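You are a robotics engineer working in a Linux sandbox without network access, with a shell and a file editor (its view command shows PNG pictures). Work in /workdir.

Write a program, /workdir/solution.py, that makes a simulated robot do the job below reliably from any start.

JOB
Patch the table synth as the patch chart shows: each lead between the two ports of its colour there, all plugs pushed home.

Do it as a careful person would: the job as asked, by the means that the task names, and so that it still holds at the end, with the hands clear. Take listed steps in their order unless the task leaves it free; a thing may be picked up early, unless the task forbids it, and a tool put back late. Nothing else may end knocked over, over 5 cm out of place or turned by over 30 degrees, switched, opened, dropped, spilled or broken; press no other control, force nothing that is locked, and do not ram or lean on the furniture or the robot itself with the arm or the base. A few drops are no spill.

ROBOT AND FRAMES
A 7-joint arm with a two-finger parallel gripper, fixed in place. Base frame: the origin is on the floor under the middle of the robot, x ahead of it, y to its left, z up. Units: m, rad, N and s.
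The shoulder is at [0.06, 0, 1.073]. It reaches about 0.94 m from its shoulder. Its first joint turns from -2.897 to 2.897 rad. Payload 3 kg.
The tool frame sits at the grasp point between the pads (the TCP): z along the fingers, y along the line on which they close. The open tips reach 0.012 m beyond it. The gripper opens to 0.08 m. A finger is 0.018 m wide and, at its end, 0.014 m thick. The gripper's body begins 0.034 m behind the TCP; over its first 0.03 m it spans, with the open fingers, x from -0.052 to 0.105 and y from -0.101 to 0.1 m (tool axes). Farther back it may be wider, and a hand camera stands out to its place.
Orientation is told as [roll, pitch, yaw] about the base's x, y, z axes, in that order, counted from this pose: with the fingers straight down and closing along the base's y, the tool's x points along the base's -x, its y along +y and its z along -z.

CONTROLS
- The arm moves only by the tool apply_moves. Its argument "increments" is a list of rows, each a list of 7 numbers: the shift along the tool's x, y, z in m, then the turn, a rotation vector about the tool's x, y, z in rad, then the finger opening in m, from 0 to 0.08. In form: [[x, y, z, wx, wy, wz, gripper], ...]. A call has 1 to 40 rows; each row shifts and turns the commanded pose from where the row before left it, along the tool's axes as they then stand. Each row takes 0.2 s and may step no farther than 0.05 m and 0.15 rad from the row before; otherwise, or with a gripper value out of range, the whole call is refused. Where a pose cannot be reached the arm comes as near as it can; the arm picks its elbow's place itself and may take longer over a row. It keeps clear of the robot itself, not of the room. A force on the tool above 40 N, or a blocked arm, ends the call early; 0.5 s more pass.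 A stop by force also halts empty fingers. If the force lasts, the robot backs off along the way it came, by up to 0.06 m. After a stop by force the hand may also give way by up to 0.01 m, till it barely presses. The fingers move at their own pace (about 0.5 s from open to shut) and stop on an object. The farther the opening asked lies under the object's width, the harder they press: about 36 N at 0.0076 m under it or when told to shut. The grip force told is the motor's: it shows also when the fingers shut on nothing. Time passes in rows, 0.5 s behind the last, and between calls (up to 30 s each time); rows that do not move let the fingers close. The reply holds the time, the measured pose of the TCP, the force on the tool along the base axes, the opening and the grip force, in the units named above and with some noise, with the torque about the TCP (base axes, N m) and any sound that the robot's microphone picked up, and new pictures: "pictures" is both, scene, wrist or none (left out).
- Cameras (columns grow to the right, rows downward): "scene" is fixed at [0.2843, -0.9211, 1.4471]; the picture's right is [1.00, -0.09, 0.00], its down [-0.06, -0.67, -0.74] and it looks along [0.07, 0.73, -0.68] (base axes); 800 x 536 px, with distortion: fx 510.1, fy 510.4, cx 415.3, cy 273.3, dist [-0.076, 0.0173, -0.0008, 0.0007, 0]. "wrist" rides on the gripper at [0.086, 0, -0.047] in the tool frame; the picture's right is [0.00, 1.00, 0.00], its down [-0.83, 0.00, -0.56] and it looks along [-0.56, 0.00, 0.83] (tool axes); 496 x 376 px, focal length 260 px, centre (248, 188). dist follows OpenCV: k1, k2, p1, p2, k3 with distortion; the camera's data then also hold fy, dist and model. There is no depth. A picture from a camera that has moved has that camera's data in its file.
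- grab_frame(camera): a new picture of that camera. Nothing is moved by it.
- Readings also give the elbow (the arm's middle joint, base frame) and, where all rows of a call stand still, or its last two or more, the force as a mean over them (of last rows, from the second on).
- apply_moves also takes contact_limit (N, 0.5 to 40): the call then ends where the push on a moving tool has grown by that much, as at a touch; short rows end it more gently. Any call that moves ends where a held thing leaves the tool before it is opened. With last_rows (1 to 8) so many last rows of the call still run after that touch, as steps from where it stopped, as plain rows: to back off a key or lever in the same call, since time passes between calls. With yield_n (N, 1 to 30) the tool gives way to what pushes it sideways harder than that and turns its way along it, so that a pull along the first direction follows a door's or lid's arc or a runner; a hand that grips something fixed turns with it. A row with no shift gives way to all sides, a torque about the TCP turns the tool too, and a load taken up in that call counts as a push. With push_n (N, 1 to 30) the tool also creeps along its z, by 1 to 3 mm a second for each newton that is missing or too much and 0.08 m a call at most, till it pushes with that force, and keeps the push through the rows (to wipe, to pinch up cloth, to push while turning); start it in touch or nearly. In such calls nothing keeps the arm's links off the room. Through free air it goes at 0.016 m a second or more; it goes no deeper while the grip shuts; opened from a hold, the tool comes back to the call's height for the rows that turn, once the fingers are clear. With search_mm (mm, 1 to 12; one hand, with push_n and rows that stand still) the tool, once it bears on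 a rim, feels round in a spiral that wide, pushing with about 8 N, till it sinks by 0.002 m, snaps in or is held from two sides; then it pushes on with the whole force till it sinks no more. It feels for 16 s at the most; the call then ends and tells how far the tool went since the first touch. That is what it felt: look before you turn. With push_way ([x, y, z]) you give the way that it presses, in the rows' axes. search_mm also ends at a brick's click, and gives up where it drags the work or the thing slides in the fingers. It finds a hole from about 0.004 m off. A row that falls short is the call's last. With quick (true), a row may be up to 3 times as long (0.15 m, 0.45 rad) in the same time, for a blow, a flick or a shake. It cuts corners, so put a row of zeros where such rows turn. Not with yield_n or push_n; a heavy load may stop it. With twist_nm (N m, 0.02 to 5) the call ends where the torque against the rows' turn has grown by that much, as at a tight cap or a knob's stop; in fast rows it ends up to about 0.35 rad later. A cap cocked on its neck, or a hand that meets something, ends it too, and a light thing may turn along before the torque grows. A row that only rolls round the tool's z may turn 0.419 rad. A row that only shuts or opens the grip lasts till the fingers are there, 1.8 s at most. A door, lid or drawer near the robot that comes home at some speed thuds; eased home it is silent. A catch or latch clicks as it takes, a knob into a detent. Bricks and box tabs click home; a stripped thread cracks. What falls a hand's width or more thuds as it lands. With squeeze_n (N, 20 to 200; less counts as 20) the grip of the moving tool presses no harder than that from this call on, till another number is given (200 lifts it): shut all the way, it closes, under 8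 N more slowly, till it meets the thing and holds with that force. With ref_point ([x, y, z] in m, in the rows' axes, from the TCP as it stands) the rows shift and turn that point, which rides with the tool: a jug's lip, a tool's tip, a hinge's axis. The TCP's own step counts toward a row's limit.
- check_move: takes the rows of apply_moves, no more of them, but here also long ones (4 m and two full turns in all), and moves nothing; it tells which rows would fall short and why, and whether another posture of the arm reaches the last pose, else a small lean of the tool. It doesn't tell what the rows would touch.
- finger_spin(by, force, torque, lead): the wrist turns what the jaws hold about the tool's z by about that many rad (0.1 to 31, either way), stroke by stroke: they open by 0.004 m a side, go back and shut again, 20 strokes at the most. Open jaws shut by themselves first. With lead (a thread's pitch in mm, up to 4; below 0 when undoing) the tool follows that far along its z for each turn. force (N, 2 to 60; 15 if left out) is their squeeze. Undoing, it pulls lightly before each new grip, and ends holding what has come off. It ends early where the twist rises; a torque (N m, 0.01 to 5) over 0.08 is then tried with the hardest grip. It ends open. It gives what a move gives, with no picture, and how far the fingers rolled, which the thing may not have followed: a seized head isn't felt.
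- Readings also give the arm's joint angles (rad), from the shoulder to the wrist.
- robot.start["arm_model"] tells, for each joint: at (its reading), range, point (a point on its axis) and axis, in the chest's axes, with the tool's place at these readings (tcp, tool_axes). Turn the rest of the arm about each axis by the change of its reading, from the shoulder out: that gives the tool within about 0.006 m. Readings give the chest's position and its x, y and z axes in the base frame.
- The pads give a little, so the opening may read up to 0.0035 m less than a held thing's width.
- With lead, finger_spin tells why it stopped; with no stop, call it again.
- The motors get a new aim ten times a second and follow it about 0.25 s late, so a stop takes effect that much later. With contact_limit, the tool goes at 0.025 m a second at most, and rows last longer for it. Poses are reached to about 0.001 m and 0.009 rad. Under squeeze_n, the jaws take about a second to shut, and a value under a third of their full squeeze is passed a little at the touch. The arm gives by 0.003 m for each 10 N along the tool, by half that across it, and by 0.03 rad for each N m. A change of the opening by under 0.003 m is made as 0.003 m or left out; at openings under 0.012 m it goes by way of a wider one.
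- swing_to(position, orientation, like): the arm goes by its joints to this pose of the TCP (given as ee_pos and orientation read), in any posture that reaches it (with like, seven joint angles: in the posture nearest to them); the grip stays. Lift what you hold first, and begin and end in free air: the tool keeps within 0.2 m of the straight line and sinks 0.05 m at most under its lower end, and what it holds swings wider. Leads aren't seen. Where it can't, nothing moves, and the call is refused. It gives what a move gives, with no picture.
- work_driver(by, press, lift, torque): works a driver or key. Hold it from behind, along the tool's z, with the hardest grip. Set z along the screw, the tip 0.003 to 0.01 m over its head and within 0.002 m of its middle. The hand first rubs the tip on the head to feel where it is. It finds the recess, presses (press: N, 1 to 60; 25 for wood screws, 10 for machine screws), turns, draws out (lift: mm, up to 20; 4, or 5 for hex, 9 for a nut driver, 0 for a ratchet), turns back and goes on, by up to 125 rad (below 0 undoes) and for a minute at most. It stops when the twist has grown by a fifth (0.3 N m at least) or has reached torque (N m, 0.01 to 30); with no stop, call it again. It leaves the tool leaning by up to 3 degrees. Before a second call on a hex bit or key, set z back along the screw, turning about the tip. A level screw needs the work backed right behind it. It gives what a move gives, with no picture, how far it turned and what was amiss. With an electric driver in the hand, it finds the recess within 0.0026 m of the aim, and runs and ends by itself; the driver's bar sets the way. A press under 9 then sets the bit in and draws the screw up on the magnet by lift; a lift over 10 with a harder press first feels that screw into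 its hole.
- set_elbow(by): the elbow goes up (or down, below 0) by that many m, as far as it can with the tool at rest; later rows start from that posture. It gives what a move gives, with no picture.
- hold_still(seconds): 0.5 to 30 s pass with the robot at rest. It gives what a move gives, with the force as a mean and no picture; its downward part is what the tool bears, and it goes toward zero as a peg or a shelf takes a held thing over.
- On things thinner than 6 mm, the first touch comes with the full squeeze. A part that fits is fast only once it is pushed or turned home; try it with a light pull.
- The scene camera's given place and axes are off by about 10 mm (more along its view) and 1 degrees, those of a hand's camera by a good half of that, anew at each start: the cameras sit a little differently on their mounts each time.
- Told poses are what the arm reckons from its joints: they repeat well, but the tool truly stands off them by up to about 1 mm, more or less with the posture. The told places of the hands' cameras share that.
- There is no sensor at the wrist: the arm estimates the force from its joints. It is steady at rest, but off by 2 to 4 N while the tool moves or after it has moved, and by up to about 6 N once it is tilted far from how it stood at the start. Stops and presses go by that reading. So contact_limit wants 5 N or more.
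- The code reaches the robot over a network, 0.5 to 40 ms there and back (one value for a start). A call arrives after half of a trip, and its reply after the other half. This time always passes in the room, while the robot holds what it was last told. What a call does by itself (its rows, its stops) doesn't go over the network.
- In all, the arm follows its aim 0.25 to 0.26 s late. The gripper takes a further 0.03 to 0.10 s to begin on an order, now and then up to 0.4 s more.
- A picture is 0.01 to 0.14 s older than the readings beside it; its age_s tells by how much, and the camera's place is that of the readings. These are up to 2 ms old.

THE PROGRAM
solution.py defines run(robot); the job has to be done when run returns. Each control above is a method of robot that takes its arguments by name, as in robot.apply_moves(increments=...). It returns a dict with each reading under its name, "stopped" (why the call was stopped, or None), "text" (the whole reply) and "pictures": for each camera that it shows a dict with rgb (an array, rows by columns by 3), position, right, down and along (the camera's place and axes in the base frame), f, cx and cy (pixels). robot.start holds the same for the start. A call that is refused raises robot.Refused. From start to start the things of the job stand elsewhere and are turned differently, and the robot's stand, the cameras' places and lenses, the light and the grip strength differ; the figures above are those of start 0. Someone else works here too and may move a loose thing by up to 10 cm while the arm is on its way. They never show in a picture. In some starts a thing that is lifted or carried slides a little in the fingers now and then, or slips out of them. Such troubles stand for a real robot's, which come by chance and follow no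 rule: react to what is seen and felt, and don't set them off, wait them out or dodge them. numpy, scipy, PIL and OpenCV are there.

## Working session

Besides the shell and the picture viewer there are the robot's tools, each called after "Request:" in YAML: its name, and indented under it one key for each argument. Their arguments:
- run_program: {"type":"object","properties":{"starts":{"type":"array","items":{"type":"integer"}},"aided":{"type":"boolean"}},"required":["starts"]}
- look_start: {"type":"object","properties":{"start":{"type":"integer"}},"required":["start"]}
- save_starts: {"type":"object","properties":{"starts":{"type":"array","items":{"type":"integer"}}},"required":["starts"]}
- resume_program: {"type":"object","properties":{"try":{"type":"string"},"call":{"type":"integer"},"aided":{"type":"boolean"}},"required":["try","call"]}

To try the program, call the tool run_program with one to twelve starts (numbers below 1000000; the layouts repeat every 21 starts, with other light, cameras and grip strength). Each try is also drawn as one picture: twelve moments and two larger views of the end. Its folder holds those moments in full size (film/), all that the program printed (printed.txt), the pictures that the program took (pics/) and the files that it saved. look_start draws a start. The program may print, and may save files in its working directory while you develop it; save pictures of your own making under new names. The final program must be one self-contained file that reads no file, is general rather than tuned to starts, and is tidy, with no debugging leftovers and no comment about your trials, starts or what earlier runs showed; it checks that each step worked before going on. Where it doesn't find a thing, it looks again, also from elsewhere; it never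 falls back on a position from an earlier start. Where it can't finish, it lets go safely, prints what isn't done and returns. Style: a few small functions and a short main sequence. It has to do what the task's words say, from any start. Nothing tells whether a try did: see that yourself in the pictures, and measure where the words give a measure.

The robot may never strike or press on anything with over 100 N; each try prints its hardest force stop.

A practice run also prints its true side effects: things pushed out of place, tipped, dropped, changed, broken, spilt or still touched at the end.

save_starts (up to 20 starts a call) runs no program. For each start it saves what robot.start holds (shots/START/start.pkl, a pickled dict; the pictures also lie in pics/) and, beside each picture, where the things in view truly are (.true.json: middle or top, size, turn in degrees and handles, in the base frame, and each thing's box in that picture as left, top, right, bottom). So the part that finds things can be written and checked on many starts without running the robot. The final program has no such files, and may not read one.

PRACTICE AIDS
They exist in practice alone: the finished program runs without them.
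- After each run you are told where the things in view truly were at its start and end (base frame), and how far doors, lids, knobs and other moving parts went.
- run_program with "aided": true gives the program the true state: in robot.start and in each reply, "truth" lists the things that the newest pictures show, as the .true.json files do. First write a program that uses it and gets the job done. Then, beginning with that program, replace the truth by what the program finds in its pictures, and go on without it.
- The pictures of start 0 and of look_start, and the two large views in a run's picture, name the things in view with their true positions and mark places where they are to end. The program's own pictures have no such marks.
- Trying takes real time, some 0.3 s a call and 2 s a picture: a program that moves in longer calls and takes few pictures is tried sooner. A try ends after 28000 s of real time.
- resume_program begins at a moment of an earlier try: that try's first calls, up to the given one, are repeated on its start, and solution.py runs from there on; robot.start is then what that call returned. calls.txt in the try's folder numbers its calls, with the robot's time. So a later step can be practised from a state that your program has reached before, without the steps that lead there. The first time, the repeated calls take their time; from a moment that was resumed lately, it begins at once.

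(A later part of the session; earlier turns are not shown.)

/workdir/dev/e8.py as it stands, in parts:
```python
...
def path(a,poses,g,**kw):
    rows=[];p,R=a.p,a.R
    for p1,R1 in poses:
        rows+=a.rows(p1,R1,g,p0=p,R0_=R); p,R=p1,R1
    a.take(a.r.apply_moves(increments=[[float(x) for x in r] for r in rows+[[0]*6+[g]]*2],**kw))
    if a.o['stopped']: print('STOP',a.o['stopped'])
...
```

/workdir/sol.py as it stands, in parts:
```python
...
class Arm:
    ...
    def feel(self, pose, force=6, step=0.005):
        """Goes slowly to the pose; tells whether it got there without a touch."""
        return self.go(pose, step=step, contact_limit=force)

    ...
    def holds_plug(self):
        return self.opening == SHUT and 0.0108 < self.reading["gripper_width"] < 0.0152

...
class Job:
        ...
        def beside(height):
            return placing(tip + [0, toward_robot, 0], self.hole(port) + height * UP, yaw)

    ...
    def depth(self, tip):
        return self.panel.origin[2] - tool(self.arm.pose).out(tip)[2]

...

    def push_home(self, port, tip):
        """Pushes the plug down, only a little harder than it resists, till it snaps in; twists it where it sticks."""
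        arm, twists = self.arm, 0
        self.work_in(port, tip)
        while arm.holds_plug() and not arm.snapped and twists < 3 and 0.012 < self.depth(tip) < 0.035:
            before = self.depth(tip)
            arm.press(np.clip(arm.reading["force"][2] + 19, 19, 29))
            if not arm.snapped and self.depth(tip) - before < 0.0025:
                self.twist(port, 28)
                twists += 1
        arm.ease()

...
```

```bash
cd /workdir && cat src/d_arm.py && cat build.sh && cat dev/ed.py
```

```text
# ---------------------------------------------------------------- the arm

class Arm:
    def __init__(self, robot):
        self.robot, self.opening, self.mount, self.snapped = robot, OPEN, np.zeros(6), False
        self.note(robot.start)

    def note(self, reading):
        self.reading = reading
        self.snapped |= "snap" in str(reading.get("heard"))
        joints, (roll, pitch, yaw) = reading["joint angles"], reading["orientation"]
        wound = joints[0] + joints[2] - joints[4] * np.cos(joints[5]) - joints[6]       # roughly the yaw, unwrapped
        self.pose = np.r_[reading["ee_pos"], roll, pitch, wound + wrap(yaw - wound)]
        return reading

    def rows(self, poses, step, swing=0.13):
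        rows, last = [], self.pose
        for pose in poses:
            count = int(max(length((pose - last)[:3]) / step, abs(pose - last)[3:].sum() / swing)) + 1
            frames = [tool(last + (pose - last) * k / count) for k in range(count + 1)]
            rows += [[*a.into(b.origin), *Rotation.from_matrix(a.axes.T @ b.axes).as_rotvec()]
                     for a, b in zip(frames, frames[1:])]
            last = pose
        return rows

    def send(self, rows, **options):
        """Runs rows of six numbers; tells whether nothing stopped them."""
        for first in range(0, len(rows), 40):
            increments = [[*map(float, row), self.opening] for row in rows[first:first + 40]]
            if self.note(self.robot.apply_moves(increments=increments, **options))["stopped"] or self.fell_short():
                break
        return not self.reading["stopped"]

    def go(self, *poses, step=0.04, **options):
        return self.send(self.rows(poses, step) + [[0] * 6], **options)

    def arrived(self, pose, slack):
        return length((pose - self.pose)[:3]) < slack and abs(pose - self.pose)[3:].max() < 20 * slack

    def settle(self, pose):
        for _ in range(3):
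            if not self.arrived(pose, 0.0006):
                self.go(pose)
        if not self.arrived(pose, 0.004):
            raise Trouble("the arm falls short of a pose")

    def fell_short(self):
        return "out of reach" in self.reading["text"]

    def swing(self, point):
        """Brings the tool to this point by the joints, with the elbow on top."""
        joints, facing = self.reading["joint angles"], bearing(point - SHOULDER)
        plain = [facing, 0, 0, joints[3], 0, joints[5], facing - self.pose[5]]
        with suppress(self.robot.Refused):
            self.note(self.robot.swing_to(position=point.tolist(), orientation=self.reading["orientation"],
                                          like=[*map(float, plain)]))

    def carry(self, *poses, **options):
        """Goes through poses in free air, swinging out of a posture in which it cannot go on."""
        done = self.go(*poses, **options)
        if self.fell_short():
            self.swing(within_reach(raised(self.pose, max(0.95 - self.pose[2], 0.02)))[:3])
            nearest = length((poses - self.pose) * [1, 1, 1, 0.1, 0.1, 0.1]).argmin()
            done = self.go(*poses[nearest:], **options)
        return done

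    def unwind(self):
        """Undoes a twist of the upper arm against the shoulder, high up where the two turn about one axis."""
        if abs(self.reading["joint angles"][2]) > 0.55:
            facing = bearing(self.pose[:3] - SHOULDER)
            pose = np.r_[SHOULDER + 0.56 * heading(facing) + 0.08 * UP, 0, 0, facing + WRIST_MIDDLE]
            self.carry(within_reach(np.r_[self.pose[:2], pose[2:]]), pose)
            self.swing(SHOULDER + 0.42 * heading(facing) + 0.13 * UP)

    def rise(self, by, step=0.02, **options):
        return self.go(raised(self.pose, by), step=step, **options)

    def feel(self, pose, force=6, step=0.005):
        """Goes slowly to the pose; tells whether it got there without a touch."""
        return self.go(pose, step=step, contact_limit=force)

    def press(self, force, *poses):
        """Presses down (or pulls up) on a slow way to the poses, or else yielding sideways; tells whether it sank."""
        before, way = self.pose[2], -np.sign(force) * UP @ tool(self.pose).axes
        options = dict(push_n=float(abs(force)), push_way=way.tolist(), **({} if poses else {"yield_n": 3}))
        self.send(self.rows(poses, 0.001) or [[0] * 6] * 5, **options)
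        return before - self.pose[2] > 0.001

    def ease(self):
        """Takes back half of a push; taking back all of it could end in a pull."""
        self.rise(0.00015 * self.reading["force"][2])

    def lift_off(self, gap):
        """Rises just clear of what the fingers may bear on, so that they do not scrape as they shut."""
        clear = self.pose[2] + gap
        for _ in range(8):
            if self.pose[2] < clear:
                self.rise(0.0008)

    def reaches(self, *poses):
        rows = [[*map(float, row), self.opening] for row in self.rows(poses, 0.3, 0.8)]
        return "would fall short" not in self.robot.check_move(increments=rows)

    def grip(self, opening, **options):
        self.opening = opening
        self.send([[0] * 6] * 5, **options)

    def holds_plug(self):
        return self.opening == SHUT and 0.0108 < self.reading["gripper_width"] < 0.0152

    def look(self):
        return View(self.robot.grab_frame(camera="wrist")["pictures"]["wrist"], self.mount)


def shell(low, high, spacing):
    """Points on the faces of a box."""
    points = np.array(list(product(*(np.linspace(a, b, int((b - a) / spacing) + 2) for a, b in zip(low, high)))))
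    return points[((points == low) | (points == high)).any(1)]


HAND = np.vstack([shell([-0.032, -0.103, -0.13], [0.032, 0.103, -0.034], 0.01),      # body
                  shell([-0.052, -0.03, -0.085], [-0.032, 0.03, -0.042], 0.01),      # connector
                  shell([0.032, -0.018, -0.09], [0.11, 0.018, -0.043], 0.01),        # camera
                  shell([0.11, -0.018, -0.09], [0.124, 0.018, -0.055], 0.01),
                  shell([-0.055, -0.055, -0.3], [0.055, 0.055, -0.13], 0.03)])       # wrist
FINGER = shell([-0.009, 0, -0.034], [0.009, 0.014, 0.012], 0.007)
FINGER[:, 1] *= 1 + 0.85 * ramp(FINGER[:, 2], 0.006, -0.034)


def fingers(opening):
    one = FINGER + [0, opening / 2, 0]
    return np.vstack([one, one * [1, -1, 1]])


def standing(pose, opening, height):
    """The pose, raised or lowered till the fingers' lowest point is at this height."""
    return raised(pose, height - tool(pose).out(fingers(opening))[:, 2].min())


def plug_grasps(plugs):
    """Ways to take plugs, as (cost, pose, opening, plug, (held point and pin's way in the tool frame))."""
    pitches, rolls, skews = (0.35, 0.17, 0, -0.17), (0, -0.1, 0.1), (0, *both(0.25, 0.5))
    for plug, flip, pitch, roll, skew in product(plugs, (0, 1), pitches, rolls, skews):
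        way, opening = heading(plug[3], plug[4]), EASED + 0.018 * abs(skew)
        point = plug[:3] - BACK * way
        pose = placing(np.zeros(3), point, plug[3] + np.pi * (1 - flip) + skew, pitch, roll)
        pose = standing(pose, opening, point[2] - BARREL_RADIUS + 0.0015)
        held_way = (way @ tool(pose).axes) * [1, 0, 1]
        dip = np.arctan2(held_way[2], abs(held_way[0]))
        if dip > -0.03 and all(other is plug or length(other[:3] - plug[:3]) > 0.022 for other in plugs):
            cost = flip + abs(dip - 0.35) + 4 * abs(roll) + 2.5 * abs(skew)
            yield cost, pose, opening, plug, (tool(pose).into(point) * [1, 0, 1], held_way / length(held_way))


def cord_grasps(pieces, floors, ends, sights):
    """Ways to pinch a single strand of a cord near one of its ends, as (cost, pose, opening, length that will hang)."""
    pitches, rolls = (0, 0.3, -0.3), (0, *both(0.06, 0.3))
    for (piece, floor), flip, pitch, roll in product(zip(pieces, floors), (0, 1), pitches, rolls):
        gap = min(length(end - piece[:3]) for end in ends)
        pose = placing(np.zeros(3), piece[:3], piece[3] + np.pi * flip, pitch, roll)
        if piece[2] - floor > (0.02 if abs(roll) > 0.1 else -0.005):
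            cost = 15 * abs(gap - 0.055) + abs(piece[4]) + abs(pitch) + abs(roll)
            if len(ends) > 1:
                cost += 20 * outline_score(sights, piece[None], BESIDE_CORD)[0]
                cost += 4 * ramp(piece[2] - min(floors), 0.02, 0.05)
            yield cost, standing(pose, 0.014, max(piece[2] - 0.008, floor + 0.0015)), 0.014, gap + 0.055


#!/bin/bash
# build.sh [clean|extra files]
cd /workdir
cat src/a_geo.py src/b_see.py src/c_plug.py src/d_arm.py src/e_job.py > sol.py
if [ "$1" = clean ]; then cp sol.py solution.py; else cat sol.py "$@" src/z_dbg.py > solution.py; fi
python3 -c "import ast;ast.parse(open('solution.py').read())"
def sub(path, a, b):
    s = open(path).read(); assert s.count(a) == 1, (path, a, s.count(a)); open(path, 'w').write(s.replace(a, b))
def between(path, a, b, new):
    s = open(path).read(); i = s.index(a); j = s.index(b, i) if b else len(s); open(path, 'w').write(s[:i] + new + s[j:])
g, b, c, d, e = ('src/%s.py' % n for n in ('a_geo', 'b_see', 'c_plug', 'd_arm', 'e_job'))
```

```bash
cd /workdir && sed -n 240,310p src/e_job.py
```

```text
            raise Awkward("something lies in the fingers' way")
        arm.lift_off(gap)
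        arm.grip(SHUT, squeeze_n=20)

    def pick(self, colour):
        """Looks closely at a plug and takes it by its barrel; gives how it lies in the tool frame."""
        arm = self.arm
        pose, _, aimed, _ = self.locate(colour)
        arm.opening = 0.05
        self.travel(within_reach(raised(pose, 0.13) + np.r_[tool(pose).axes[:2, 1] * 0.05, 0, 0, 0, 0]))
        views = [arm.look()]
        arm.go(within_reach(raised(pose, 0.08)))
        views.append(arm.look())
        near = [plug for _, plug in self.loose_plugs(colour, views) if length(plug[:2] - aimed[:2]) < 0.02]
        if not near:
            raise Trouble("a plug is no longer where it was")
        pose, arm.opening, _, held = self.best_grasp(plug_grasps(near), views, 0.087)
        self.take(pose)
        arm.rise(0.04, step=0.01)
        if not arm.holds_plug():
            raise Trouble("the fingers missed a plug")
        self.missed.pop()
        return held

    # ---- turning it upright

    def arc(self, x, side, point, way):
        """Poses that swing the hand over the pin's tip while that rests on an end wall, at this x of the panel."""
        inward, facing = -side * self.panel.axes[:, 1], np.sign(way[0])
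        dip = np.arctan2(way[2], abs(way[0]))
        first, spot = np.clip(0.4, dip, dip + 0.25), self.panel.out([x, side * END_WALL, -0.012])
        poses = []
        for done in np.linspace(0, 1, 9):
            angle = first + (np.pi / 2 - first) * done
            place = spot - inward * (PIN_RADIUS * np.sin(angle) + TO_TIP * np.cos(angle)) + UP * TO_TIP * np.sin(angle)
            held = point * [1 - done, 0, 1] - [CREEP * facing * done, 0, 0]
            poses.append(placing(held, place, bearing(-facing * inward), facing * (dip - first) * (1 - done)))
        return [poses[0] - np.r_[0.007 * inward, 0, 0, 0]] + poses

    def meet_wall(self, side, point, way):
        """Lowers the held plug in front of a free stretch of an end wall; gives the arc that turns it there."""
        here, rated = self.panel.into(self.arm.pose[:3]), []
        for x in np.arange(-0.055, 0.12, 0.007):
            poses = self.arc(x, side, point, way)
            room = min(self.distance(tool(pose).out(HAND)).min() for pose in poses[:6:2])
            if room > 0.004:
                cost = abs(x - here[0]) + 0.3 * ramp(room, 0.022, 0.004) + 0.2 * ramp(stretch(poses[-1]), 0.28, 0.21)
                rated.append((cost, x, poses))
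        while rated and self.arm.holds_plug():
            _, x, poses = min(rated)
            self.travel(raised(poses[0], 0.07))
            if self.arm.feel(poses[0], 8):
                return poses
            rated = [rating for rating in rated if abs(rating[1] - x) > 0.03]
        raise Trouble("there is no room to turn a plug")

    def stand_up(self, point, way):
        """Turns the held plug in the fingers till it points along them; gives where its tip should then be."""
        arm, side = self.arm, self.side_of(self.arm.pose)
        poses = self.meet_wall(side, point, way)
        arm.settle(poses[0])
        arm.go(*poses[1:], step=0.004)
        if not arm.arrived(poses[-1], 0.006):
            raise Trouble("a plug was not turned upright")
        arm.go(arm.pose + np.r_[side * 0.003 * self.panel.axes[:, 1], 0, 0, 0], raised(arm.pose, 0.03), step=0.01)
        arm.grip(SHUT, squeeze_n=200)
        if not arm.holds_plug():
            raise Trouble("a plug slipped out")
        return np.array([-CREEP * np.sign(way[0]), 0, point[2] + TO_TIP])

    # ---- plugging it in
```

```bash
cd /workdir && cat src/a_geo.py src/c_plug.py
```

```text
"""Patches the table synth as its chart shows.

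Each plug is picked off the table, turned upright in the fingers against the synth's end wall and pushed
into its port till it snaps. A pose is [x, y, z, roll, pitch, yaw]; the panel's x points away from the
robot, its y to the left.
"""
from contextlib import suppress
from itertools import product

import cv2
import numpy as np
from scipy.optimize import least_squares, linear_sum_assignment
from scipy.spatial.transform import Rotation

UP = np.array([0.0, 0.0, 1.0])
RANDOM = np.random.default_rng(0)

PORTS = list(product(range(6), range(3)))                     # column from the left, row from the back
GRID = np.array([[1 - row, 2.5 - column, 0] for column, row in PORTS])
PORT_PITCH, SYNTH_HEIGHT, END_WALL = 0.048, 0.045, 0.160
CHART_PITCH, CHART_RISE, CHART_LEAN = 0.045, 0.1545, np.radians(60)
CORD_LENGTH, BARREL_RADIUS, PIN_RADIUS = 0.36, 0.007, 0.00315
HUES = {"red": (-3, 22), "orange": (-54, 16), "yellow": (-86, 13),
        "green": (-140, 32), "blue": (127, 28), "purple": (60, 28)}      # middle and half width, degrees
BACK, TO_TIP = 0.004, 0.051                                   # from the grasp to the barrel's middle and the pin's tip
CREEP = 0.0059                                                # how far a plug creeps in the fingers as it is turned
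LAID_OUT, TETHER = 0.245, 0.265                               # from a lead's port to its loose plug: laid, at most
SHOULDER, WRIST_MIDDLE = np.array([0.06, 0, 1.073]), 0.78     # the wrist turns 2.86 rad either way from its middle
OPEN, EASED, SHUT = 0.08, 0.023, 0.0                          # finger openings


class Trouble(Exception):
    """A step did not work out."""


class Awkward(Trouble):
    """A plug cannot be taken where it lies."""


class Snared(Exception):
    """A cord holds the hand, so that any further move would drag the synth."""


# ---------------------------------------------------------------- geometry

class Frame:
    def __init__(self, origin, axes):
        self.origin, self.axes = np.asarray(origin, float), axes
        self.yaw = np.arctan2(axes[1, 0], axes[0, 0])

    def out(self, local):
        return self.origin + np.asarray(local) @ self.axes.T

    def into(self, world):
        return (np.asarray(world) - self.origin) @ self.axes


def turn(vector):
    return Rotation.from_rotvec(vector).as_matrix()


def level(origin, yaw=0.0):
    return Frame(origin, turn(yaw * UP))


def tool(pose):
    return Frame(pose[:3], Rotation.from_euler("xyz", pose[3:]).as_matrix() * [-1, 1, -1])


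def placing(local, point, yaw, pitch=0.0, roll=0.0):
    """The pose that brings a point of the tool frame to a point of the room, in the wrist's range of yaw."""
    middle = bearing(point - SHOULDER) + WRIST_MIDDLE
    angles = [roll, pitch, middle + wrap(yaw - middle)]
    return np.r_[point - tool(np.r_[0, 0, 0, angles]).out(local), angles]


def looking(point, distance, yaw, pitch):
    """The pose from which the hand camera shows a point clear of the fingers."""
    seen = np.array([0.086, 0, -0.047]) + distance * np.array([-0.5, 0, 0.866])
    return within_reach(placing(seen, point, easy_yaw(yaw, point), pitch))


def easy_yaw(yaw, point):
    """The nearest yaw that keeps the wrist well off its stops at this point."""
    middle = bearing(point - SHOULDER) + WRIST_MIDDLE
    return middle + np.clip(wrap(yaw - middle), -2.2, 2.2)


def stretch(pose):
    """How far the wrist is from the shoulder; the arm manages 0.21 to 0.72 m."""
    x, y, z = tool(pose).into(SHOULDER)
    return np.hypot(np.hypot(x, y) - 0.088, z + 0.207)


def within_reach(pose):
    """The pose, shifted toward or away from the robot till it is easy to reach."""
    away = np.r_[heading(bearing(pose[:3] - SHOULDER)), 0, 0, 0]
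    shifted = (pose + shift * away for shift in sorted(np.arange(-20, 13) * 0.01, key=abs))
    return next((pose for pose in shifted if 0.245 < stretch(pose) < 0.69), pose)


def hanging(point, yaw, pitch=0.0):
    """A pose that dangles a lead from a point; the fingers lean outward where that is far."""
    lean = 0.6 * ramp(stretch(np.r_[point, 0, 0, yaw]), 0.62, 0.76)
    aside = bearing(point - SHOULDER) - yaw
    pitch = min(pitch - lean * np.cos(aside), 0.7)
    return within_reach(placing(np.zeros(3), point, easy_yaw(yaw, point), pitch, lean * np.sin(aside)))


def raised(pose, by):
    return pose + np.r_[by * UP, 0, 0, 0]


def heading(azimuth, rise=0.0):
    return np.stack([np.cos(azimuth) * np.cos(rise), np.sin(azimuth) * np.cos(rise), np.sin(rise) + 0 * azimuth], -1)


def bearing(vector):
    return np.arctan2(vector[1], vector[0])


def wrap(angle):
    return (angle + np.pi) % (2 * np.pi) - np.pi


def length(vectors):
    return np.linalg.norm(vectors, axis=-1)


def ramp(x, low, high):
    return np.clip((x - low) / (high - low), 0, 1)


def both(*values):
    return np.r_[values, -np.array(values)]


def lattice(frame, half, step):
    u, v = (np.arange(-round(h / step), round(h / step) + 1) * step for h in half)
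    return frame.out(np.stack([*np.meshgrid(u, v, indexing="ij"), np.zeros((len(u), len(v)))], -1))


def climb(score, start, spread, rounds=12, tries=60):
    """Maximises score, which rates many rows of parameters at once, by shrinking random steps."""
    best = np.array(start, float)
    for k in range(rounds):
        near = best + RANDOM.normal(size=(tries, len(best))) * spread * 0.8 ** k * (np.arange(tries) > 0)[:, None]
        best = near[np.argsort(-score(near))[:5]].mean(0)
    return float(score(best[None])[0]), best


# ---------------------------------------------------------------- plugs in pictures

def strip(along, across, weight):
    s, t = np.meshgrid(np.arange(*along, 0.002), across)
    return np.c_[s.ravel(), t.ravel(), np.full(s.size, weight / s.size)]


# Where a plug's colour should and should not show: rows of (toward the pin, across, weight).
OUTLINE = np.vstack([strip((-0.015, 0.016), both(0.0015, 0.004, 0.0056), 0.65),
                     strip((-0.015, 0.016), both(0.0084, 0.0100), -0.45),
                     strip((0.0155, 0.016), both(0.001, 0.003, 0.005), 0.12),
                     strip((-0.0155, -0.015), both(0.003, 0.005), 0.08),
                     strip((0.0185, 0.023), both(0.001, 0.003, 0.005), -0.3),
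                     strip((-0.023, -0.0185), both(0.0062, 0.0075), -0.15),
                     strip((-0.030, -0.019), both(0.0007), 0.15)])
CORD = np.vstack([strip((-0.011, 0.012), both(0.0007), 1), strip((-0.011, 0.012), both(0.004, 0.006), -1)])
BESIDE_CORD = strip((-0.03, 0.031), both(0.004, 0.006, 0.008, 0.01, 0.012), 1)


def outline_score(sights, plugs, outline=OUTLINE):
    """How well plugs, rows of (barrel's x, y, z, pin's azimuth, rise), fit pairs of a view and its likeness."""
    middles, ways = plugs[:, :3], heading(plugs[:, 3], plugs[:, 4])
    along, across, weights = outline.T
    bulge = np.sqrt(np.maximum(BARREL_RADIUS ** 2 - across ** 2, 0)) * np.clip(along / 0.015, -1, 1)
    scores = []
    for view, like in sights:
        rays = middles - view.camera.origin
        sides = np.cross(ways, rays)
        slant = np.minimum(abs((ways * rays).sum(1)) / length(sides), 2)
        points = (middles[:, None] + (along + slant[:, None] * bulge)[..., None] * ways[:, None]
                  + across[:, None] * (sides / length(sides)[:, None])[:, None])
        scores.append(view.sample(like, points) @ weights)
    return np.mean(scores, 0)


def fit_plug(sights, guess, table):
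    """The score and the plug that fit best near the guess; lying flat on the table wins in doubt."""
    def flat(x):
        return np.c_[x[:, :2], np.full(len(x), table + BARREL_RADIUS), x[:, 2], np.zeros(len(x))]

    fits = []
    for start in (guess, guess * [1, 1, 1, 1, -1] + [0, 0, 0, np.pi, 0]):
        score, plug = climb(lambda x: outline_score(sights, x), start, [0.002, 0.002, 0.002, 0.1, 0.1])
        fits.append((score - 0.08 - 0.1 * ramp(plug[2] - table, 0.017, 0.047), plug))
        score, plug = climb(lambda x: outline_score(sights, flat(x)), plug[[0, 1, 3]], [0.002, 0.002, 0.1], 10, 40)
        fits.append((score, flat(plug[None])[0]))
    return max(fits, key=lambda fit: fit[0])


def find_plugs(sights, table):
    """The plugs that two views show, as (score, plug), the best first."""
    (view, like), (other_view, other_like) = sights
    eye = view.camera.origin
    points = lattice(level([*eye[:2], table + BARREL_RADIUS]), (0.45, 0.45), 0.002)
    top = view.sample(like, points)
    fits = []
    for spot in points[peaks(smooth(top, 2.2) - 0.6 * smooth(top, 9), 0.2, 5)][:14]:
        ray = spot + np.arange(-0.04, 0.09, 0.002)[:, None] * (eye - spot) / (eye - spot)[2]
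        match = other_view.sample(smooth(other_like, 2.5) - 0.6 * smooth(other_like, 10), ray[None])[0]
        best = 0.2
        for middle, rises in ((spot, [0]), (ray[match.argmax()], [-1, -0.5, 0, 0.5, 1])):
            choices = product(rises, np.arange(16) * np.pi / 8, both(0.003, 0.01), (-0.004, 0, 0.004))
            rise, azimuth, along, across = np.array(list(choices)).T
            middles = middle + heading(azimuth, rise) * along[:, None] + heading(azimuth + np.pi / 2) * across[:, None]
            tries = np.c_[middles, azimuth, rise]
            scores = outline_score(sights, tries)
            if scores.max() > best:
                best = scores.max()
                fits.append(fit_plug(sights, tries[scores.argmax()], table))
    found = []
    for score, plug in sorted(fits, key=lambda fit: -fit[0]):
        gaps = [Frame(other[:3], turn(other[3] * UP) @ turn([0, -other[4], 0])).into(plug[:3]) for _, other in found]
        if score > 0.4 and all(abs(gap[0]) > 0.05 or length(gap[1:]) > 0.01 for gap in gaps):
            found.append((score, plug))
    return found


def find_cord(sights, middle, table):
    """Short stretches of a cord that three views show round a place, as rows like a plug's."""
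    floor = lattice(level([*middle[:2], table]), (0.18, 0.18), 0.003).reshape(-1, 3)
    points = floor + np.arange(0.002, 0.14, 0.003)[:, None, None] * UP
    shown = np.min([view.sample(smooth(like, 1) - smooth(like, 6), points) for view, like in sights], 0)
    points = left = points[shown > 0.15][np.argsort(-shown[shown > 0.15])]
    fits = []
    while len(left) and len(fits) < 80:
        near, left = points[length(points - left[0]) < 0.012], left[length(left - left[0]) > 0.012]
        way = np.linalg.svd(near - near.mean(0), full_matrices=False)[2][0]
        guess = [*near.mean(0), bearing(way), np.arctan2(way[2], length(way[:2]))]
        fits.append(climb(lambda x: outline_score(sights, x, CORD), guess, [0.0015] * 3 + [0.25] * 2, 8, 30))
    return [piece for score, piece in fits if min(outline_score([sight], piece[None], CORD) for sight in sights) > 0.4]


def find_pin(shots, x, z):
    """How clearly the held pin shows near this z on the plane at this x of the tool frame, and its end's y and z.

    The pin has two long edges and an end, and it stays the same while the ground behind it changes.
    """
    step = 0.00025
    ys, zs = np.arange(-27, 28) * step, np.arange(0.012, 0.11, step)
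    plane = np.stack([np.full((len(zs), len(ys)), x), *np.meshgrid(ys, zs)], -1)
    images = np.log([view.sample(view.rgb, hand.out(plane)).astype(np.float32) + 10 for view, hand in shots])
    across = ramp(length(images[:, :, 8:] - images[:, :, :-8]), 0.03, 0.3)
    along = ramp(length(np.roll(images, 6, 1) - np.roll(images, -6, 1)), 0.03, 0.3).mean(0)
    same = ramp(np.ptp(images, axis=0).mean(-1), 0.3, 0.08)
    along, same = (cv2.blur(image, (15, 1))[:, 16:-17] for image in (along, same))
    totals = np.cumsum(np.median(np.minimum(across[:, :, 25:], across[:, :, :-25]), 0) + 0.5 * same - 0.65, 0)
    score = (totals - np.minimum.accumulate(totals)) / 96 + 0.14 * along - ((zs[:, None] - z) / 0.035) ** 2
    row, column = np.unravel_index(score.argmax(), score.shape)
    return score.max(), ys[column] + 16.5 * step, zs[row]
```

```bash
cd /workdir && cat src/b_see.py src/z_dbg.py dev/x429.py
```

```text
# ---------------------------------------------------------------- pictures

class View:
    """A hand camera's picture; mount is the camera's shift and turn from where it is said to sit."""

    def __init__(self, picture, mount):
        self.picture, self.rgb = picture, np.asarray(picture["rgb"])
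        axes = np.array([picture["right"], picture["down"], picture["along"]], float).T
        self.camera = Frame(picture["position"] + axes @ mount[:3], axes @ turn(mount[3:]))

    def pixel(self, points):
        seen = self.camera.into(points)
        flat = seen[..., :2] / np.maximum(seen[..., 2:], 1e-3)
        return flat * self.picture["f"] + [self.picture["cx"] - 0.5, self.picture["cy"] - 0.5]

    def sample(self, image, points, outside=0):
        pixels = self.pixel(points).astype(np.float32)
        return cv2.remap(image, pixels[..., 0], pixels[..., 1], cv2.INTER_LINEAR, borderValue=(outside,) * 3)


def smooth(image, sigma):
    return cv2.GaussianBlur(image, (0, 0), sigma)


def peaks(score, least, apart):
    top = (score >= cv2.dilate(score, np.ones((apart, apart), np.uint8))) & (score > least)
    return tuple(np.argwhere(top)[np.argsort(-score[top])].T)


def log_grey(rgb):
    return np.log(rgb.astype(np.float32).mean(-1) + 8)


def tint(rgb, white):
    """Hue in degrees, saturation and brightness, on log scales counted from white."""
    c = np.log(np.asarray(rgb, np.float32) + 10) - np.log(np.float32(white) + 10)
    u, v = c[..., 0] - c[..., 1], c[..., 2] - c[..., 1]
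    return np.degrees(np.arctan2(v, u)), np.hypot(u, v), c.max(-1)


def hue_gap(hue, colour):
    return abs((hue - HUES[colour][0] + 180) % 360 - 180)


def likeness(rgb, white, colour):
    """How well each pixel fits a lead's colour, from 0 to 1."""
    hue, saturation, brightness = tint(smooth(rgb, 0.6), white)
    if colour == "white":
        return ramp(saturation, 0.42, 0.16) * ramp(brightness, -0.75, -0.35)
    like = ramp(hue_gap(hue, colour) / HUES[colour][1], 1.4, 0.8) * ramp(brightness, -1.7, -1.2)
    if colour == "orange":                                    # wood has the same hue, but glows less
        wood = np.float32((hue_gap(hue, colour) < 18) & (saturation > 0.35) & (brightness > -0.8))
        glow = saturation + brightness
        usual = cv2.blur(glow * wood, (91, 91)) / (cv2.blur(wood, (91, 91)) + 0.01)
        return like * ramp(glow - np.clip(usual, 0.2, 0.6), 0.08, 0.36) * ramp(saturation, 0.4, 0.6)
    if colour == "yellow":                                    # pale yellow is a highlight only beside full yellow
        full = like * ramp(saturation, 0.6, 0.95)
        pale = like ** 2 * ramp(saturation, 0.15, 0.3) * ramp(brightness, -0.3, -0.1)
        return np.maximum(full, pale * cv2.dilate(full, np.ones((9, 9), np.uint8)))
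    return like * ramp(saturation, 0.3, 0.65)


# ---------------------------------------------------------------- the panel and the chart in pictures

def darkness(top, step):
    """How much darker than its surroundings each place of a picture from above is, from 0 to 1."""
    grey = smooth(log_grey(top), 0.5)
    paper = cv2.morphologyEx(grey, cv2.MORPH_CLOSE, np.ones((2 * int(0.0125 / step) + 1,) * 2, np.uint8))
    return ramp(paper - grey, 0, 0.3)


def ring_score(top, step):
    """How much each place of a picture from above looks like the middle of a port's dark ring."""
    dark, n = darkness(top, step), int(0.014 / step) + 1
    i, j = np.mgrid[-n:n + 1, -n:n + 1] * step
    sectors = []
    for angle in np.arange(8) * np.pi / 4:
        wedge = np.maximum(np.cos(np.arctan2(j, i) - angle) - 0.8, 0)
        inner, outer = wedge * (abs(np.hypot(i, j) - 0.0065) < 0.002), wedge * (abs(np.hypot(i, j) - 0.0118) < 0.0017)
        sectors.append(cv2.filter2D(dark, -1, np.float32(inner / inner.sum() - outer / outer.sum())))
    return np.sort(sectors, 0)[1:5].mean(0)


def has_header(view, panel):
    """Whether the black band with paper on both sides runs behind the ports."""
    lines = [Frame(panel.out([x, 0, 0]), panel.axes) for x in (0.062, 0.086, 0.1)]
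    before, band, behind = (view.sample(view.rgb, lattice(line, (0.004, 0.13), 0.002)) for line in lines)
    paper = np.percentile(before.min(-1), 70)
    return np.percentile(band.max(-1), 25) < 0.8 * paper and np.percentile(behind.min(-1), 80) > 0.75 * paper


def find_port_grid(view, height):
    """The frame, scaled to fit, in which most of the ports show at about this height; else None."""
    eye, axis = view.camera.origin, view.camera.axes[:, 2]
    points = lattice(level(eye + axis * (height - eye[2]) / axis[2]), (0.45, 0.45), 0.0015)
    top = view.sample(view.rgb, points)
    pale = cv2.blur(cv2.cvtColor(top, cv2.COLOR_RGB2HSV)[..., 1], (15, 15)) <= 100
    rings = points[peaks(ring_score(top, 0.0015) * pale, 0.15, 15)][:60]
    most, best = 0.75 * len(PORTS), None
    for a, b, row in product(rings, rings, (-1, 0, 1)):
        scale = length(a - b) / (5 * PORT_PITCH)
        if abs(scale - 1) < 0.125:
            axes = turn((bearing(a - b) - np.pi / 2) * UP) * scale
            grid = Frame((a + b) / 2 + axes[:, 0] * row * PORT_PITCH, axes)
            miss = length(grid.out(GRID * PORT_PITCH)[:, None] - rings).min(1)
            votes = np.maximum(1 - (miss / 0.007) ** 2, 0).sum()
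            if votes > most and has_header(view, grid):
                most, best = votes, grid
    return best


def ring_pixels(view, panel, reach):
    """The pixels of the middles of those rings that show within reach of their places, by port number."""
    rays, radii = heading(np.arange(32) * np.pi / 16), np.arange(0.0058, 0.0126, 0.0002)
    grey, found = log_grey(view.rgb), {}
    for number, place in enumerate(panel.out(GRID * PORT_PITCH)):
        points = lattice(level(place), (reach + 0.02,) * 2, 0.001)
        score = ring_score(view.sample(view.rgb, points), 0.001)[20:-20, 20:-20]
        middle = points[20:-20, 20:-20].reshape(-1, 3)[score.argmax()]
        profile = view.sample(grey, middle + rays[:, None] * radii[:, None], np.nan)
        rise = np.maximum(np.nan_to_num(profile[:, 4:] - profile[:, :-4]), 0) ** 2
        rise *= (rise > 0.3 * rise.max(1, keepdims=True)) * (np.ptp(profile, axis=1, keepdims=True) < 0.7)
        clear = rise.max(1) > 0.001
        if score.max() < 0.15 or clear.sum() < 20:
            continue
        rim = rise[clear] @ radii[2:-2] / rise[clear].sum(1)
        terms, weights = np.c_[rays[clear, :2], np.ones(len(rim))], np.ones(len(rim))
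        for _ in range(8):
            circle = np.linalg.lstsq(terms * weights[:, None], rim * weights, rcond=None)[0]
            weights = 1 / (1 + ((terms @ circle - rim) / 0.0005) ** 2)
        if weights.sum() > 16 and abs(circle[2] - 0.009) < 0.0015:
            found[number] = view.pixel(middle + [*circle[:2], 0])
    return found


def fit_panel(shots, panel, mount, slack):
    """The panel's frame and the camera's mount that explain the rings in the shots.

    slack tells how far the panel's x, y, z and yaw and the mount's six numbers may be off.
    """
    start = np.r_[panel.origin, panel.yaw, mount]

    def misses(change):
        x = start + change * slack
        ports = level(x[:3], x[3]).out(GRID * PORT_PITCH)
        rows = [View(picture, x[4:]).pixel(ports[list(rings)]) - list(rings.values())
                for picture, rings in shots if rings]
        return np.concatenate([*rows, change], axis=None)

    change = np.zeros(10)
    for pixels in (5, 0.5):
        change = least_squares(misses, change, loss="soft_l1", f_scale=pixels).x
    x = start + change * slack
    return level(x[:3], x[3]), x[4:]


def panel_print(view, panel, margin=0.0):
    top = view.sample(view.rgb, lattice(panel, (0.1 + margin, 0.146 + margin), 0.002))
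    dark = darkness(top, 0.002)
    return smooth(dark, 1) - smooth(dark, 4)


def find_print(view, panel, face):
    """What share of the panel's printed face shows where that fits best near this frame, and the frame there."""
    fits = []
    for yaw in panel.yaw + np.arange(-50, 51) * 0.01:
        frame = level(panel.origin, yaw)
        match = cv2.matchTemplate(panel_print(view, frame, 0.12), face, cv2.TM_CCORR) / (face ** 2).sum()
        fits.append((match.max(), level(lattice(frame, (0.12, 0.12), 0.002).reshape(-1, 3)[match.argmax()], yaw)))
    return max(fits, key=lambda fit: fit[0])


def paper_white(view, panel):
    rgb = view.sample(view.rgb, lattice(panel, (0.06, 0.14), 0.004)).reshape(-1, 3)
    rgb = rgb[rgb.min(1) > 0]
    return np.median(rgb[rgb.sum(1) >= np.median(rgb.sum(1))], 0)


def find_chart(view, panel):
    """How well the chart fits, and its frame: from the middle of its foot, x up its face, y to its left."""
    darkest = smooth(view.rgb.min(-1).astype(np.float32), 1)
    paper = cv2.blur(cv2.dilate(darkest, np.ones((25, 25), np.uint8)), (15, 15))
    ink = np.clip(1.1 - darkest / np.maximum(paper, 60), 0.2, 0.7)
    discs, across = GRID * CHART_PITCH + [CHART_RISE, 0, 0], np.linspace(-0.13, 0.13, 27)
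    inked = [list(product(0.235 + both(0.004), across, [0])),
             (discs[:, None] + 0.004 * heading(np.arange(4) * np.pi / 2)).reshape(-1, 3)]
    blank = [list(product(0.235 + both(0.011), across, [0])),
             (discs[:, None] + 0.012 * heading(np.arange(2, 7) * np.pi / 4)).reshape(-1, 3),
             list(product(np.linspace(0.1, 0.24, 15), both(0.14, 0.15, 0.17), [0]))]
    lean, table = turn([0, -CHART_LEAN, 0]), panel.origin[2] - SYNTH_HEIGHT
    marks = np.vstack(inked + blank) @ lean.T
    weights = np.concatenate([np.full(len(part), sign / len(part))
                              for sign, parts in ((1, inked), (-1, blank)) for part in parts])

    def score(x, image=ink):
        points = marks @ turn(-x[:, 2:] * UP) + np.c_[x[:, :2], np.full(len(x), table)][:, None]
        return view.sample(image, points, 0.7) @ weights + 0.2

    tries = np.array([[*panel.out([x, y, 0])[:2], panel.yaw + yaw] for x, y, yaw in
                      product(np.arange(0.12, 0.42, 0.008), np.arange(-0.24, 0.24, 0.012), np.arange(-0.6, 0.6, 0.05))])
    rough = np.concatenate([score(part, smooth(ink, 2)) for part in np.array_split(tries, 8)])
    fits = [climb(score, x, [0.005, 0.008, 0.03]) for x in tries[np.argsort(-rough)[:20]]]
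    fit, x = max(fits, key=lambda found: found[0])
    return fit, Frame([*x[:2], table], turn(x[2] * UP) @ lean)


def read_patch(view, chart):
    """The two ports that the chart marks in each colour, and how well the least clear mark fits, from 0 to 1."""
    radii, fits = np.array([0.002, 0.003, 0.006, 0.007, 0.008, 0.0125]), []
    for disc in GRID * CHART_PITCH + [CHART_RISE, 0, 0]:
        circles = view.sample(view.rgb, chart.out(disc + radii[:, None, None] * heading(np.arange(16) * np.pi / 8)))
        inside, paper = np.median(circles[:2], (0, 1)), np.percentile(circles[-1], 75, axis=0)
        hue, saturation, _ = tint(inside, paper)
        outlined = 1 - np.median(circles[2:-1].mean(-1).min(0)) / (inside.mean() + 1)
        coloured = ramp(saturation, 0.2, 0.45)
        white = (1 - coloured) * ramp(outlined, 0, 0.15)
        fits.append([coloured * (1 - hue_gap(hue, colour) / 90) for colour in HUES] + [white])
    fits = np.repeat(np.transpose(fits), 2, 0)
    marks, discs = linear_sum_assignment(fits, maximize=True)
    patch = {colour: sorted(PORTS[disc] for disc in pair)
             for colour, pair in zip([*HUES, "white"], discs.reshape(-1, 2))}
    return patch, fits[marks, discs].min()




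# ======== practice logging
import pickle as _pk, time as _tm, io as _io, contextlib as _cl
np.set_printoptions(precision=4, suppress=True, linewidth=200)
_log = open('log.txt', 'w'); _S = {'n': 0, 'job': None, 'tag': '', 'calls': 0, 'sum': []}
def L(*a): print(*a, file=_log, flush=True)
def _fmt(v):
    if isinstance(v, View): return 'V'
    if isinstance(v, Frame): return f'F({v.origin},{v.yaw:.4f})'
    if isinstance(v, (list, tuple)): return '[' + ', '.join(_fmt(x) for x in v) + ']'
    if isinstance(v, np.ndarray): return str(v) if v.size < 12 else 'arr'
    if isinstance(v, float): return f'{v:.4f}'
    return str(v)
def _wrap(owner, name, res=True):
    f = getattr(owner, name) if owner else globals()[name]
    def g(*a, **k):
        old = _S['tag']; _S['tag'] = name; t = _tm.process_time(); args = _fmt(a[1:] if owner else a)
        if owner: L(f'> {name} {args} call {_S["calls"]} t {_S["job"].arm.reading["clock"]} q {_S["job"].arm.reading["joint angles"]}')
        try: r = f(*a, **k)
        except Trouble as e: L(f'! {name}: {e}'); raise
        finally: _S['tag'] = old
        if res and r is not None: L(f'< {name} {_fmt(r)} cpu {_tm.process_time() - t:.1f}')
        return r
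    setattr(owner, name, g) if owner else globals().__setitem__(name, g)
for _n in _WRAP_JOB if '_WRAP_JOB' in globals() else 'patch_plug loose_plugs best_grasp pick stand_up measure_tip enter push_home put_down find_leads read_chart lay_out tow take locate pull_out twist regrip recover check_ports find_synth track_synth come_free'.split():
    if hasattr(Job, _n): _wrap(Job, _n)
for _n in ('find_pin', 'find_chart', 'read_patch'):
    if _n in globals(): _wrap(None, _n)
class _Robot:
    def __init__(s, r): s.r = r; s.start = r.start; s.Refused = r.Refused
    def __getattr__(s, n):
        f = getattr(s.r, n)
        def g(**k):
            o = f(**k); _S['calls'] += 1; job = _S['job']
            if n == 'grab_frame':
                _S['n'] += 1; d = dict(o['pictures'][k['camera']]); a = job.arm
                d.update(pose=a.pose, mount=a.mount, truth=o.get('truth'), white=job.white, seated=list(job.seated),
                         panel=job.panel and (job.panel.origin, job.panel.yaw), chart=job.chart and (job.chart.origin, job.chart.axes), colour=_S.get('colour'))
                nm = f'{_S["n"]:03d}_{_S["tag"]}'; _pk.dump(d, open(nm + '.pkl', 'wb')); L('  pic', nm)
                for t in o.get('truth') or []:
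                    if 'plug' in t['name'] and length(np.array(t['centre']) - a.pose[:3]) < 0.03: L('   truth in hand', t['name'], tool(a.pose).into(t['centre']), t.get('tilt'))
            elif n == 'check_move':
                if 'would fall short' in o: L('  short', str(o['would fall short'])[:150])
            elif 'out of reach' in o['text'] or n == 'swing_to':
                L('  reach', _S['calls'], n, o['joint angles'], o['text'][o['text'].find('out of reach'):][:150].split('\n')[0])
            elif o['stopped'] or o.get('heard') or 'push_n' in k or max(map(abs, o['force'])) > 5:
                L('  ', _S['calls'], {a: b for a, b in k.items() if a not in ('increments', 'push_way')}, o['ee_pos'], o['orientation'], 'F', o['force'], o['gripper_width'], o.get('heard', ''), str(o['stopped'])[:75])
            return o
        return g
_init = Job.__init__
def _init2(s, r): _S['job'] = s; _init(s, r)
Job.__init__ = _init2
_pp = Job.patch_plug
def _pp2(s, colour, *a): _S['colour'] = colour; return _pp(s, colour, *a)
Job.patch_plug = _pp2
_ly = Job.laying
def _ly2(s, port, spot, *a): L('  landing', port, spot); return _ly(s, port, spot, *a)
Job.laying = _ly2
def dbg_look(job):
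    job.arm.look()
def print(*a, **k):
    import builtins
    if 'file' not in k: builtins.print(*a, file=_log, flush=True); _S['sum'].append(' '.join(map(str, a)))
    else: builtins.print(*a, **k)
_run = run
def run(robot):
    _run(_Robot(robot)); _S['tag'] = 'end'; _S['job'].arm.look(); open('summary.txt', 'w').write('\n'.join(_S['sum']) + '\n')


def run(robot):
    job = Job(robot); arm = job.arm
    job.find_synth(); job.read_chart()
    note = arm.note
    def n2(r):
        o = note(r); L('    at', arm.pose, r['joint angles'], r['clock']); return o
    arm.note = n2
    fake = np.array([0.541, 0.431, 0.736, 1.269, 0])
    job.loose = {c: [] for c in job.patch}; job.lanes = np.zeros((0, 3))
    job.loose['yellow'] = [np.array([0.549, 0.442, 0.729, 1.555, 0])]
    job.loose_plugs = lambda c, v: [(0.9, fake)]
    job.clutter = lambda v: (lambda p, o: 0)
    job.find_leads = lambda c: None
    def take(pose, *a): raise Trouble('would take')
    job.take = take
    job.travel(placing(np.zeros(3), job.hole((1, 1)) + 0.255 * UP, 1.4))
    arm.reading['joint angles'] = [0, 0, 1, 2, 0, 1, 0]
    for _ in range(2):
        job.attempt(job.patch_plug, 'yellow'); job.attempt(job.recover, 'yellow')
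```

```bash
cd /workdir && sed -n 310,345p src/e_job.py && grep -n "depth" src/e_job.py
```

```text
    # ---- plugging it in

    def measure_tip(self, port, tip, yaw):
        """Finds the pin's tip in the tool frame: its z by a touch beside the port, its line of sight in pictures."""
        arm, shots = self.arm, []
        toward_robot = np.copysign(0.012, np.sin(yaw - bearing(self.hole(port) - SHOULDER)))

        def beside(height):
            return placing(tip + [0, toward_robot, 0], self.hole(port) + height * UP, yaw)

        def look():
            shots.append((arm.look(), tool(arm.pose)))
            return self.check_panel(shots[-1][0])

        self.travel(beside(0.1))
        if not look():
            raise Trouble("the ports are not where they were")
        arm.go(beside(0.016), step=0.012)
        if arm.feel(beside(-0.018), step=0.004):
            raise Trouble("a plug does not stand in the fingers")
        tip = np.array([tip[0], 0, arm.pose[2] - self.panel.origin[2]])
        for height in (0.045, 0.016):
            arm.go(beside(height), step=0.012)
            look()
        clearness, y, end = find_pin(shots, tip[0], tip[2] + 0.0016)
        eye = shots[-1][1].into(shots[-1][0].camera.origin)
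        ray = np.array([tip[0], y, end - 0.0016]) - eye
        found = eye + ray * (tip[2] - eye[2]) / ray[2]
        if not arm.holds_plug() or abs(found[0] - tip[0]) > 0.018 and clearness > 0.3:
            raise Trouble("a plug does not stand in the fingers")
        return found if clearness > 0.3 else tip

    def sweep(self, port, tip, yaw, radius):
        """Leads the pin round the port just over the panel, so that no cord stays under the plug's shoulder."""
        offsets = [*(radius * heading(np.linspace(0.5, 2.5, 9) * np.pi)), np.zeros(3)]
        self.arm.go(*(placing(tip + offset, self.hole(port) + 0.0025 * UP, yaw) for offset in offsets), step=0.01)
347:    def depth(self, tip):
358:            if self.depth(tip) < 0.004:
360:            if self.depth(tip) > 0.004:
369:        while arm.holds_plug() and leans and self.depth(tip) < 0.015:
383:        while arm.holds_plug() and not arm.snapped and twists < 3 and 0.012 < self.depth(tip) < 0.035:
384:            before = self.depth(tip)
386:            if not arm.snapped and self.depth(tip) - before < 0.0025:
395:            if self.depth(tip) < 0.003:
```

```bash
cd /workdir && python3 - <<'E'
import sys; sys.path.insert(0,'dev'); from ed import *
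sub(e,'''        if arm.feel(beside(-0.018), step=0.004):
            raise''','''        if arm.feel(beside(-0.018), step=0.004) or self.depth(tip) > 0.011:
            raise''')
sub(e,"abs(found[0] - tip[0]) > 0.018 and","abs(found[0] - tip[0]) > 0.0135 and")
sub(e,'''    def push_home(self, port, tip):''','''    def may_push(self, tip):
        """Whether the plug is part way in and resists as it should there; one that heels over in the fingers won't."""
        deepest = 0.035 if self.arm.reading["force"][2] > 7 else 0.029
        return self.arm.holds_plug() and 0.012 < self.depth(tip) < min(deepest, tip[2] - 0.022)

    def push_home(self, port, tip):''')
sub(e,"while arm.holds_plug() and not arm.snapped and twists < 3 and 0.012 < self.depth(tip) < 0.035:","while not arm.snapped and twists < 3 and self.may_push(tip):")
E
./build.sh dev/x429.py && awk 'length>120' sol.py
```

```text
(no output)
```

Request:
run_program:
  starts: [429]
  aided: true

```text
start 429: the program ran to its end; ended at 115 s after 57 calls; force stops 0; side effects: none; picture: runs/041_start429/film.png
truly, at the start (base frame, m): red lead middle [0.589, 0.48, 0.733]; red plug middle [0.569, 0.359, 0.737], turned 15.0 degrees; red plug middle [0.605, 0.358, 0.737], turned 13.0 degrees; yellow lead middle [0.385, -0.255, 0.733]; yellow plug middle [0.409, -0.134, 0.737], turned -1.0 degrees; yellow plug middle [0.443, -0.146, 0.737], turned -8.0 degrees; orange lead middle [0.422, 0.48, 0.733]; orange plug middle [0.418, 0.358, 0.737], turned 176.0 degrees; orange plug middle [0.454, 0.362, 0.737], turned 152.0 degrees; purple lead middle [0.635, -0.222, 0.733]; purple plug middle [0.616, -0.101, 0.737], turned 173.0 degrees; purple plug middle [0.652, -0.101, 0.737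], turned 50.0 degrees; blue lead middle [0.666, 0.503, 0.733]; blue plug middle [0.659, 0.38, 0.737], turned 22.0 degrees; blue plug middle [0.695, 0.383, 0.737], turned 172.0 degrees; green lead middle [0.53, 0.526, 0.733]
truly, at the end (base frame, m): red lead middle [0.589, 0.48, 0.733]; red plug middle [0.569, 0.359, 0.737], turned 15.0 degrees; red plug middle [0.605, 0.358, 0.737], turned 13.0 degrees; yellow lead middle [0.385, -0.255, 0.733]; yellow plug middle [0.409, -0.134, 0.737], turned -1.0 degrees; yellow plug middle [0.443, -0.146, 0.737], turned -8.0 degrees; orange lead middle [0.422, 0.48, 0.733]; orange plug middle [0.418, 0.358, 0.737], turned 176.0 degrees; orange plug middle [0.454, 0.362, 0.737], turned 152.0 degrees; purple lead middle [0.635, -0.222, 0.733]; purple plug middle [0.616, -0.101, 0.737], turned 173.0 degrees; purple plug middle [0.652, -0.101, 0.737], turned 50.0 degrees; blue lead middle [0.666, 0.503, 0.733]; blue plug middle [0.659, 0.38, 0.737], turned 22.0 degrees; blue plug middle [0.695, 0.383, 0.737], turned 172.0 degrees; green lead middle [0.53, 0.526, 0.733]
```

```bash
cd /workdir && cat runs/041_start429/summary.txt; grep -c "reach" runs/041_start429/log.txt; ./build.sh clean && wc solution.py && python3 -m pyflakes solution.py 2>&1 | head
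```

```text
yellow would take
yellow would take
1
 1254  7701 64223 solution.py
python3.13: No module named pyflakes
```

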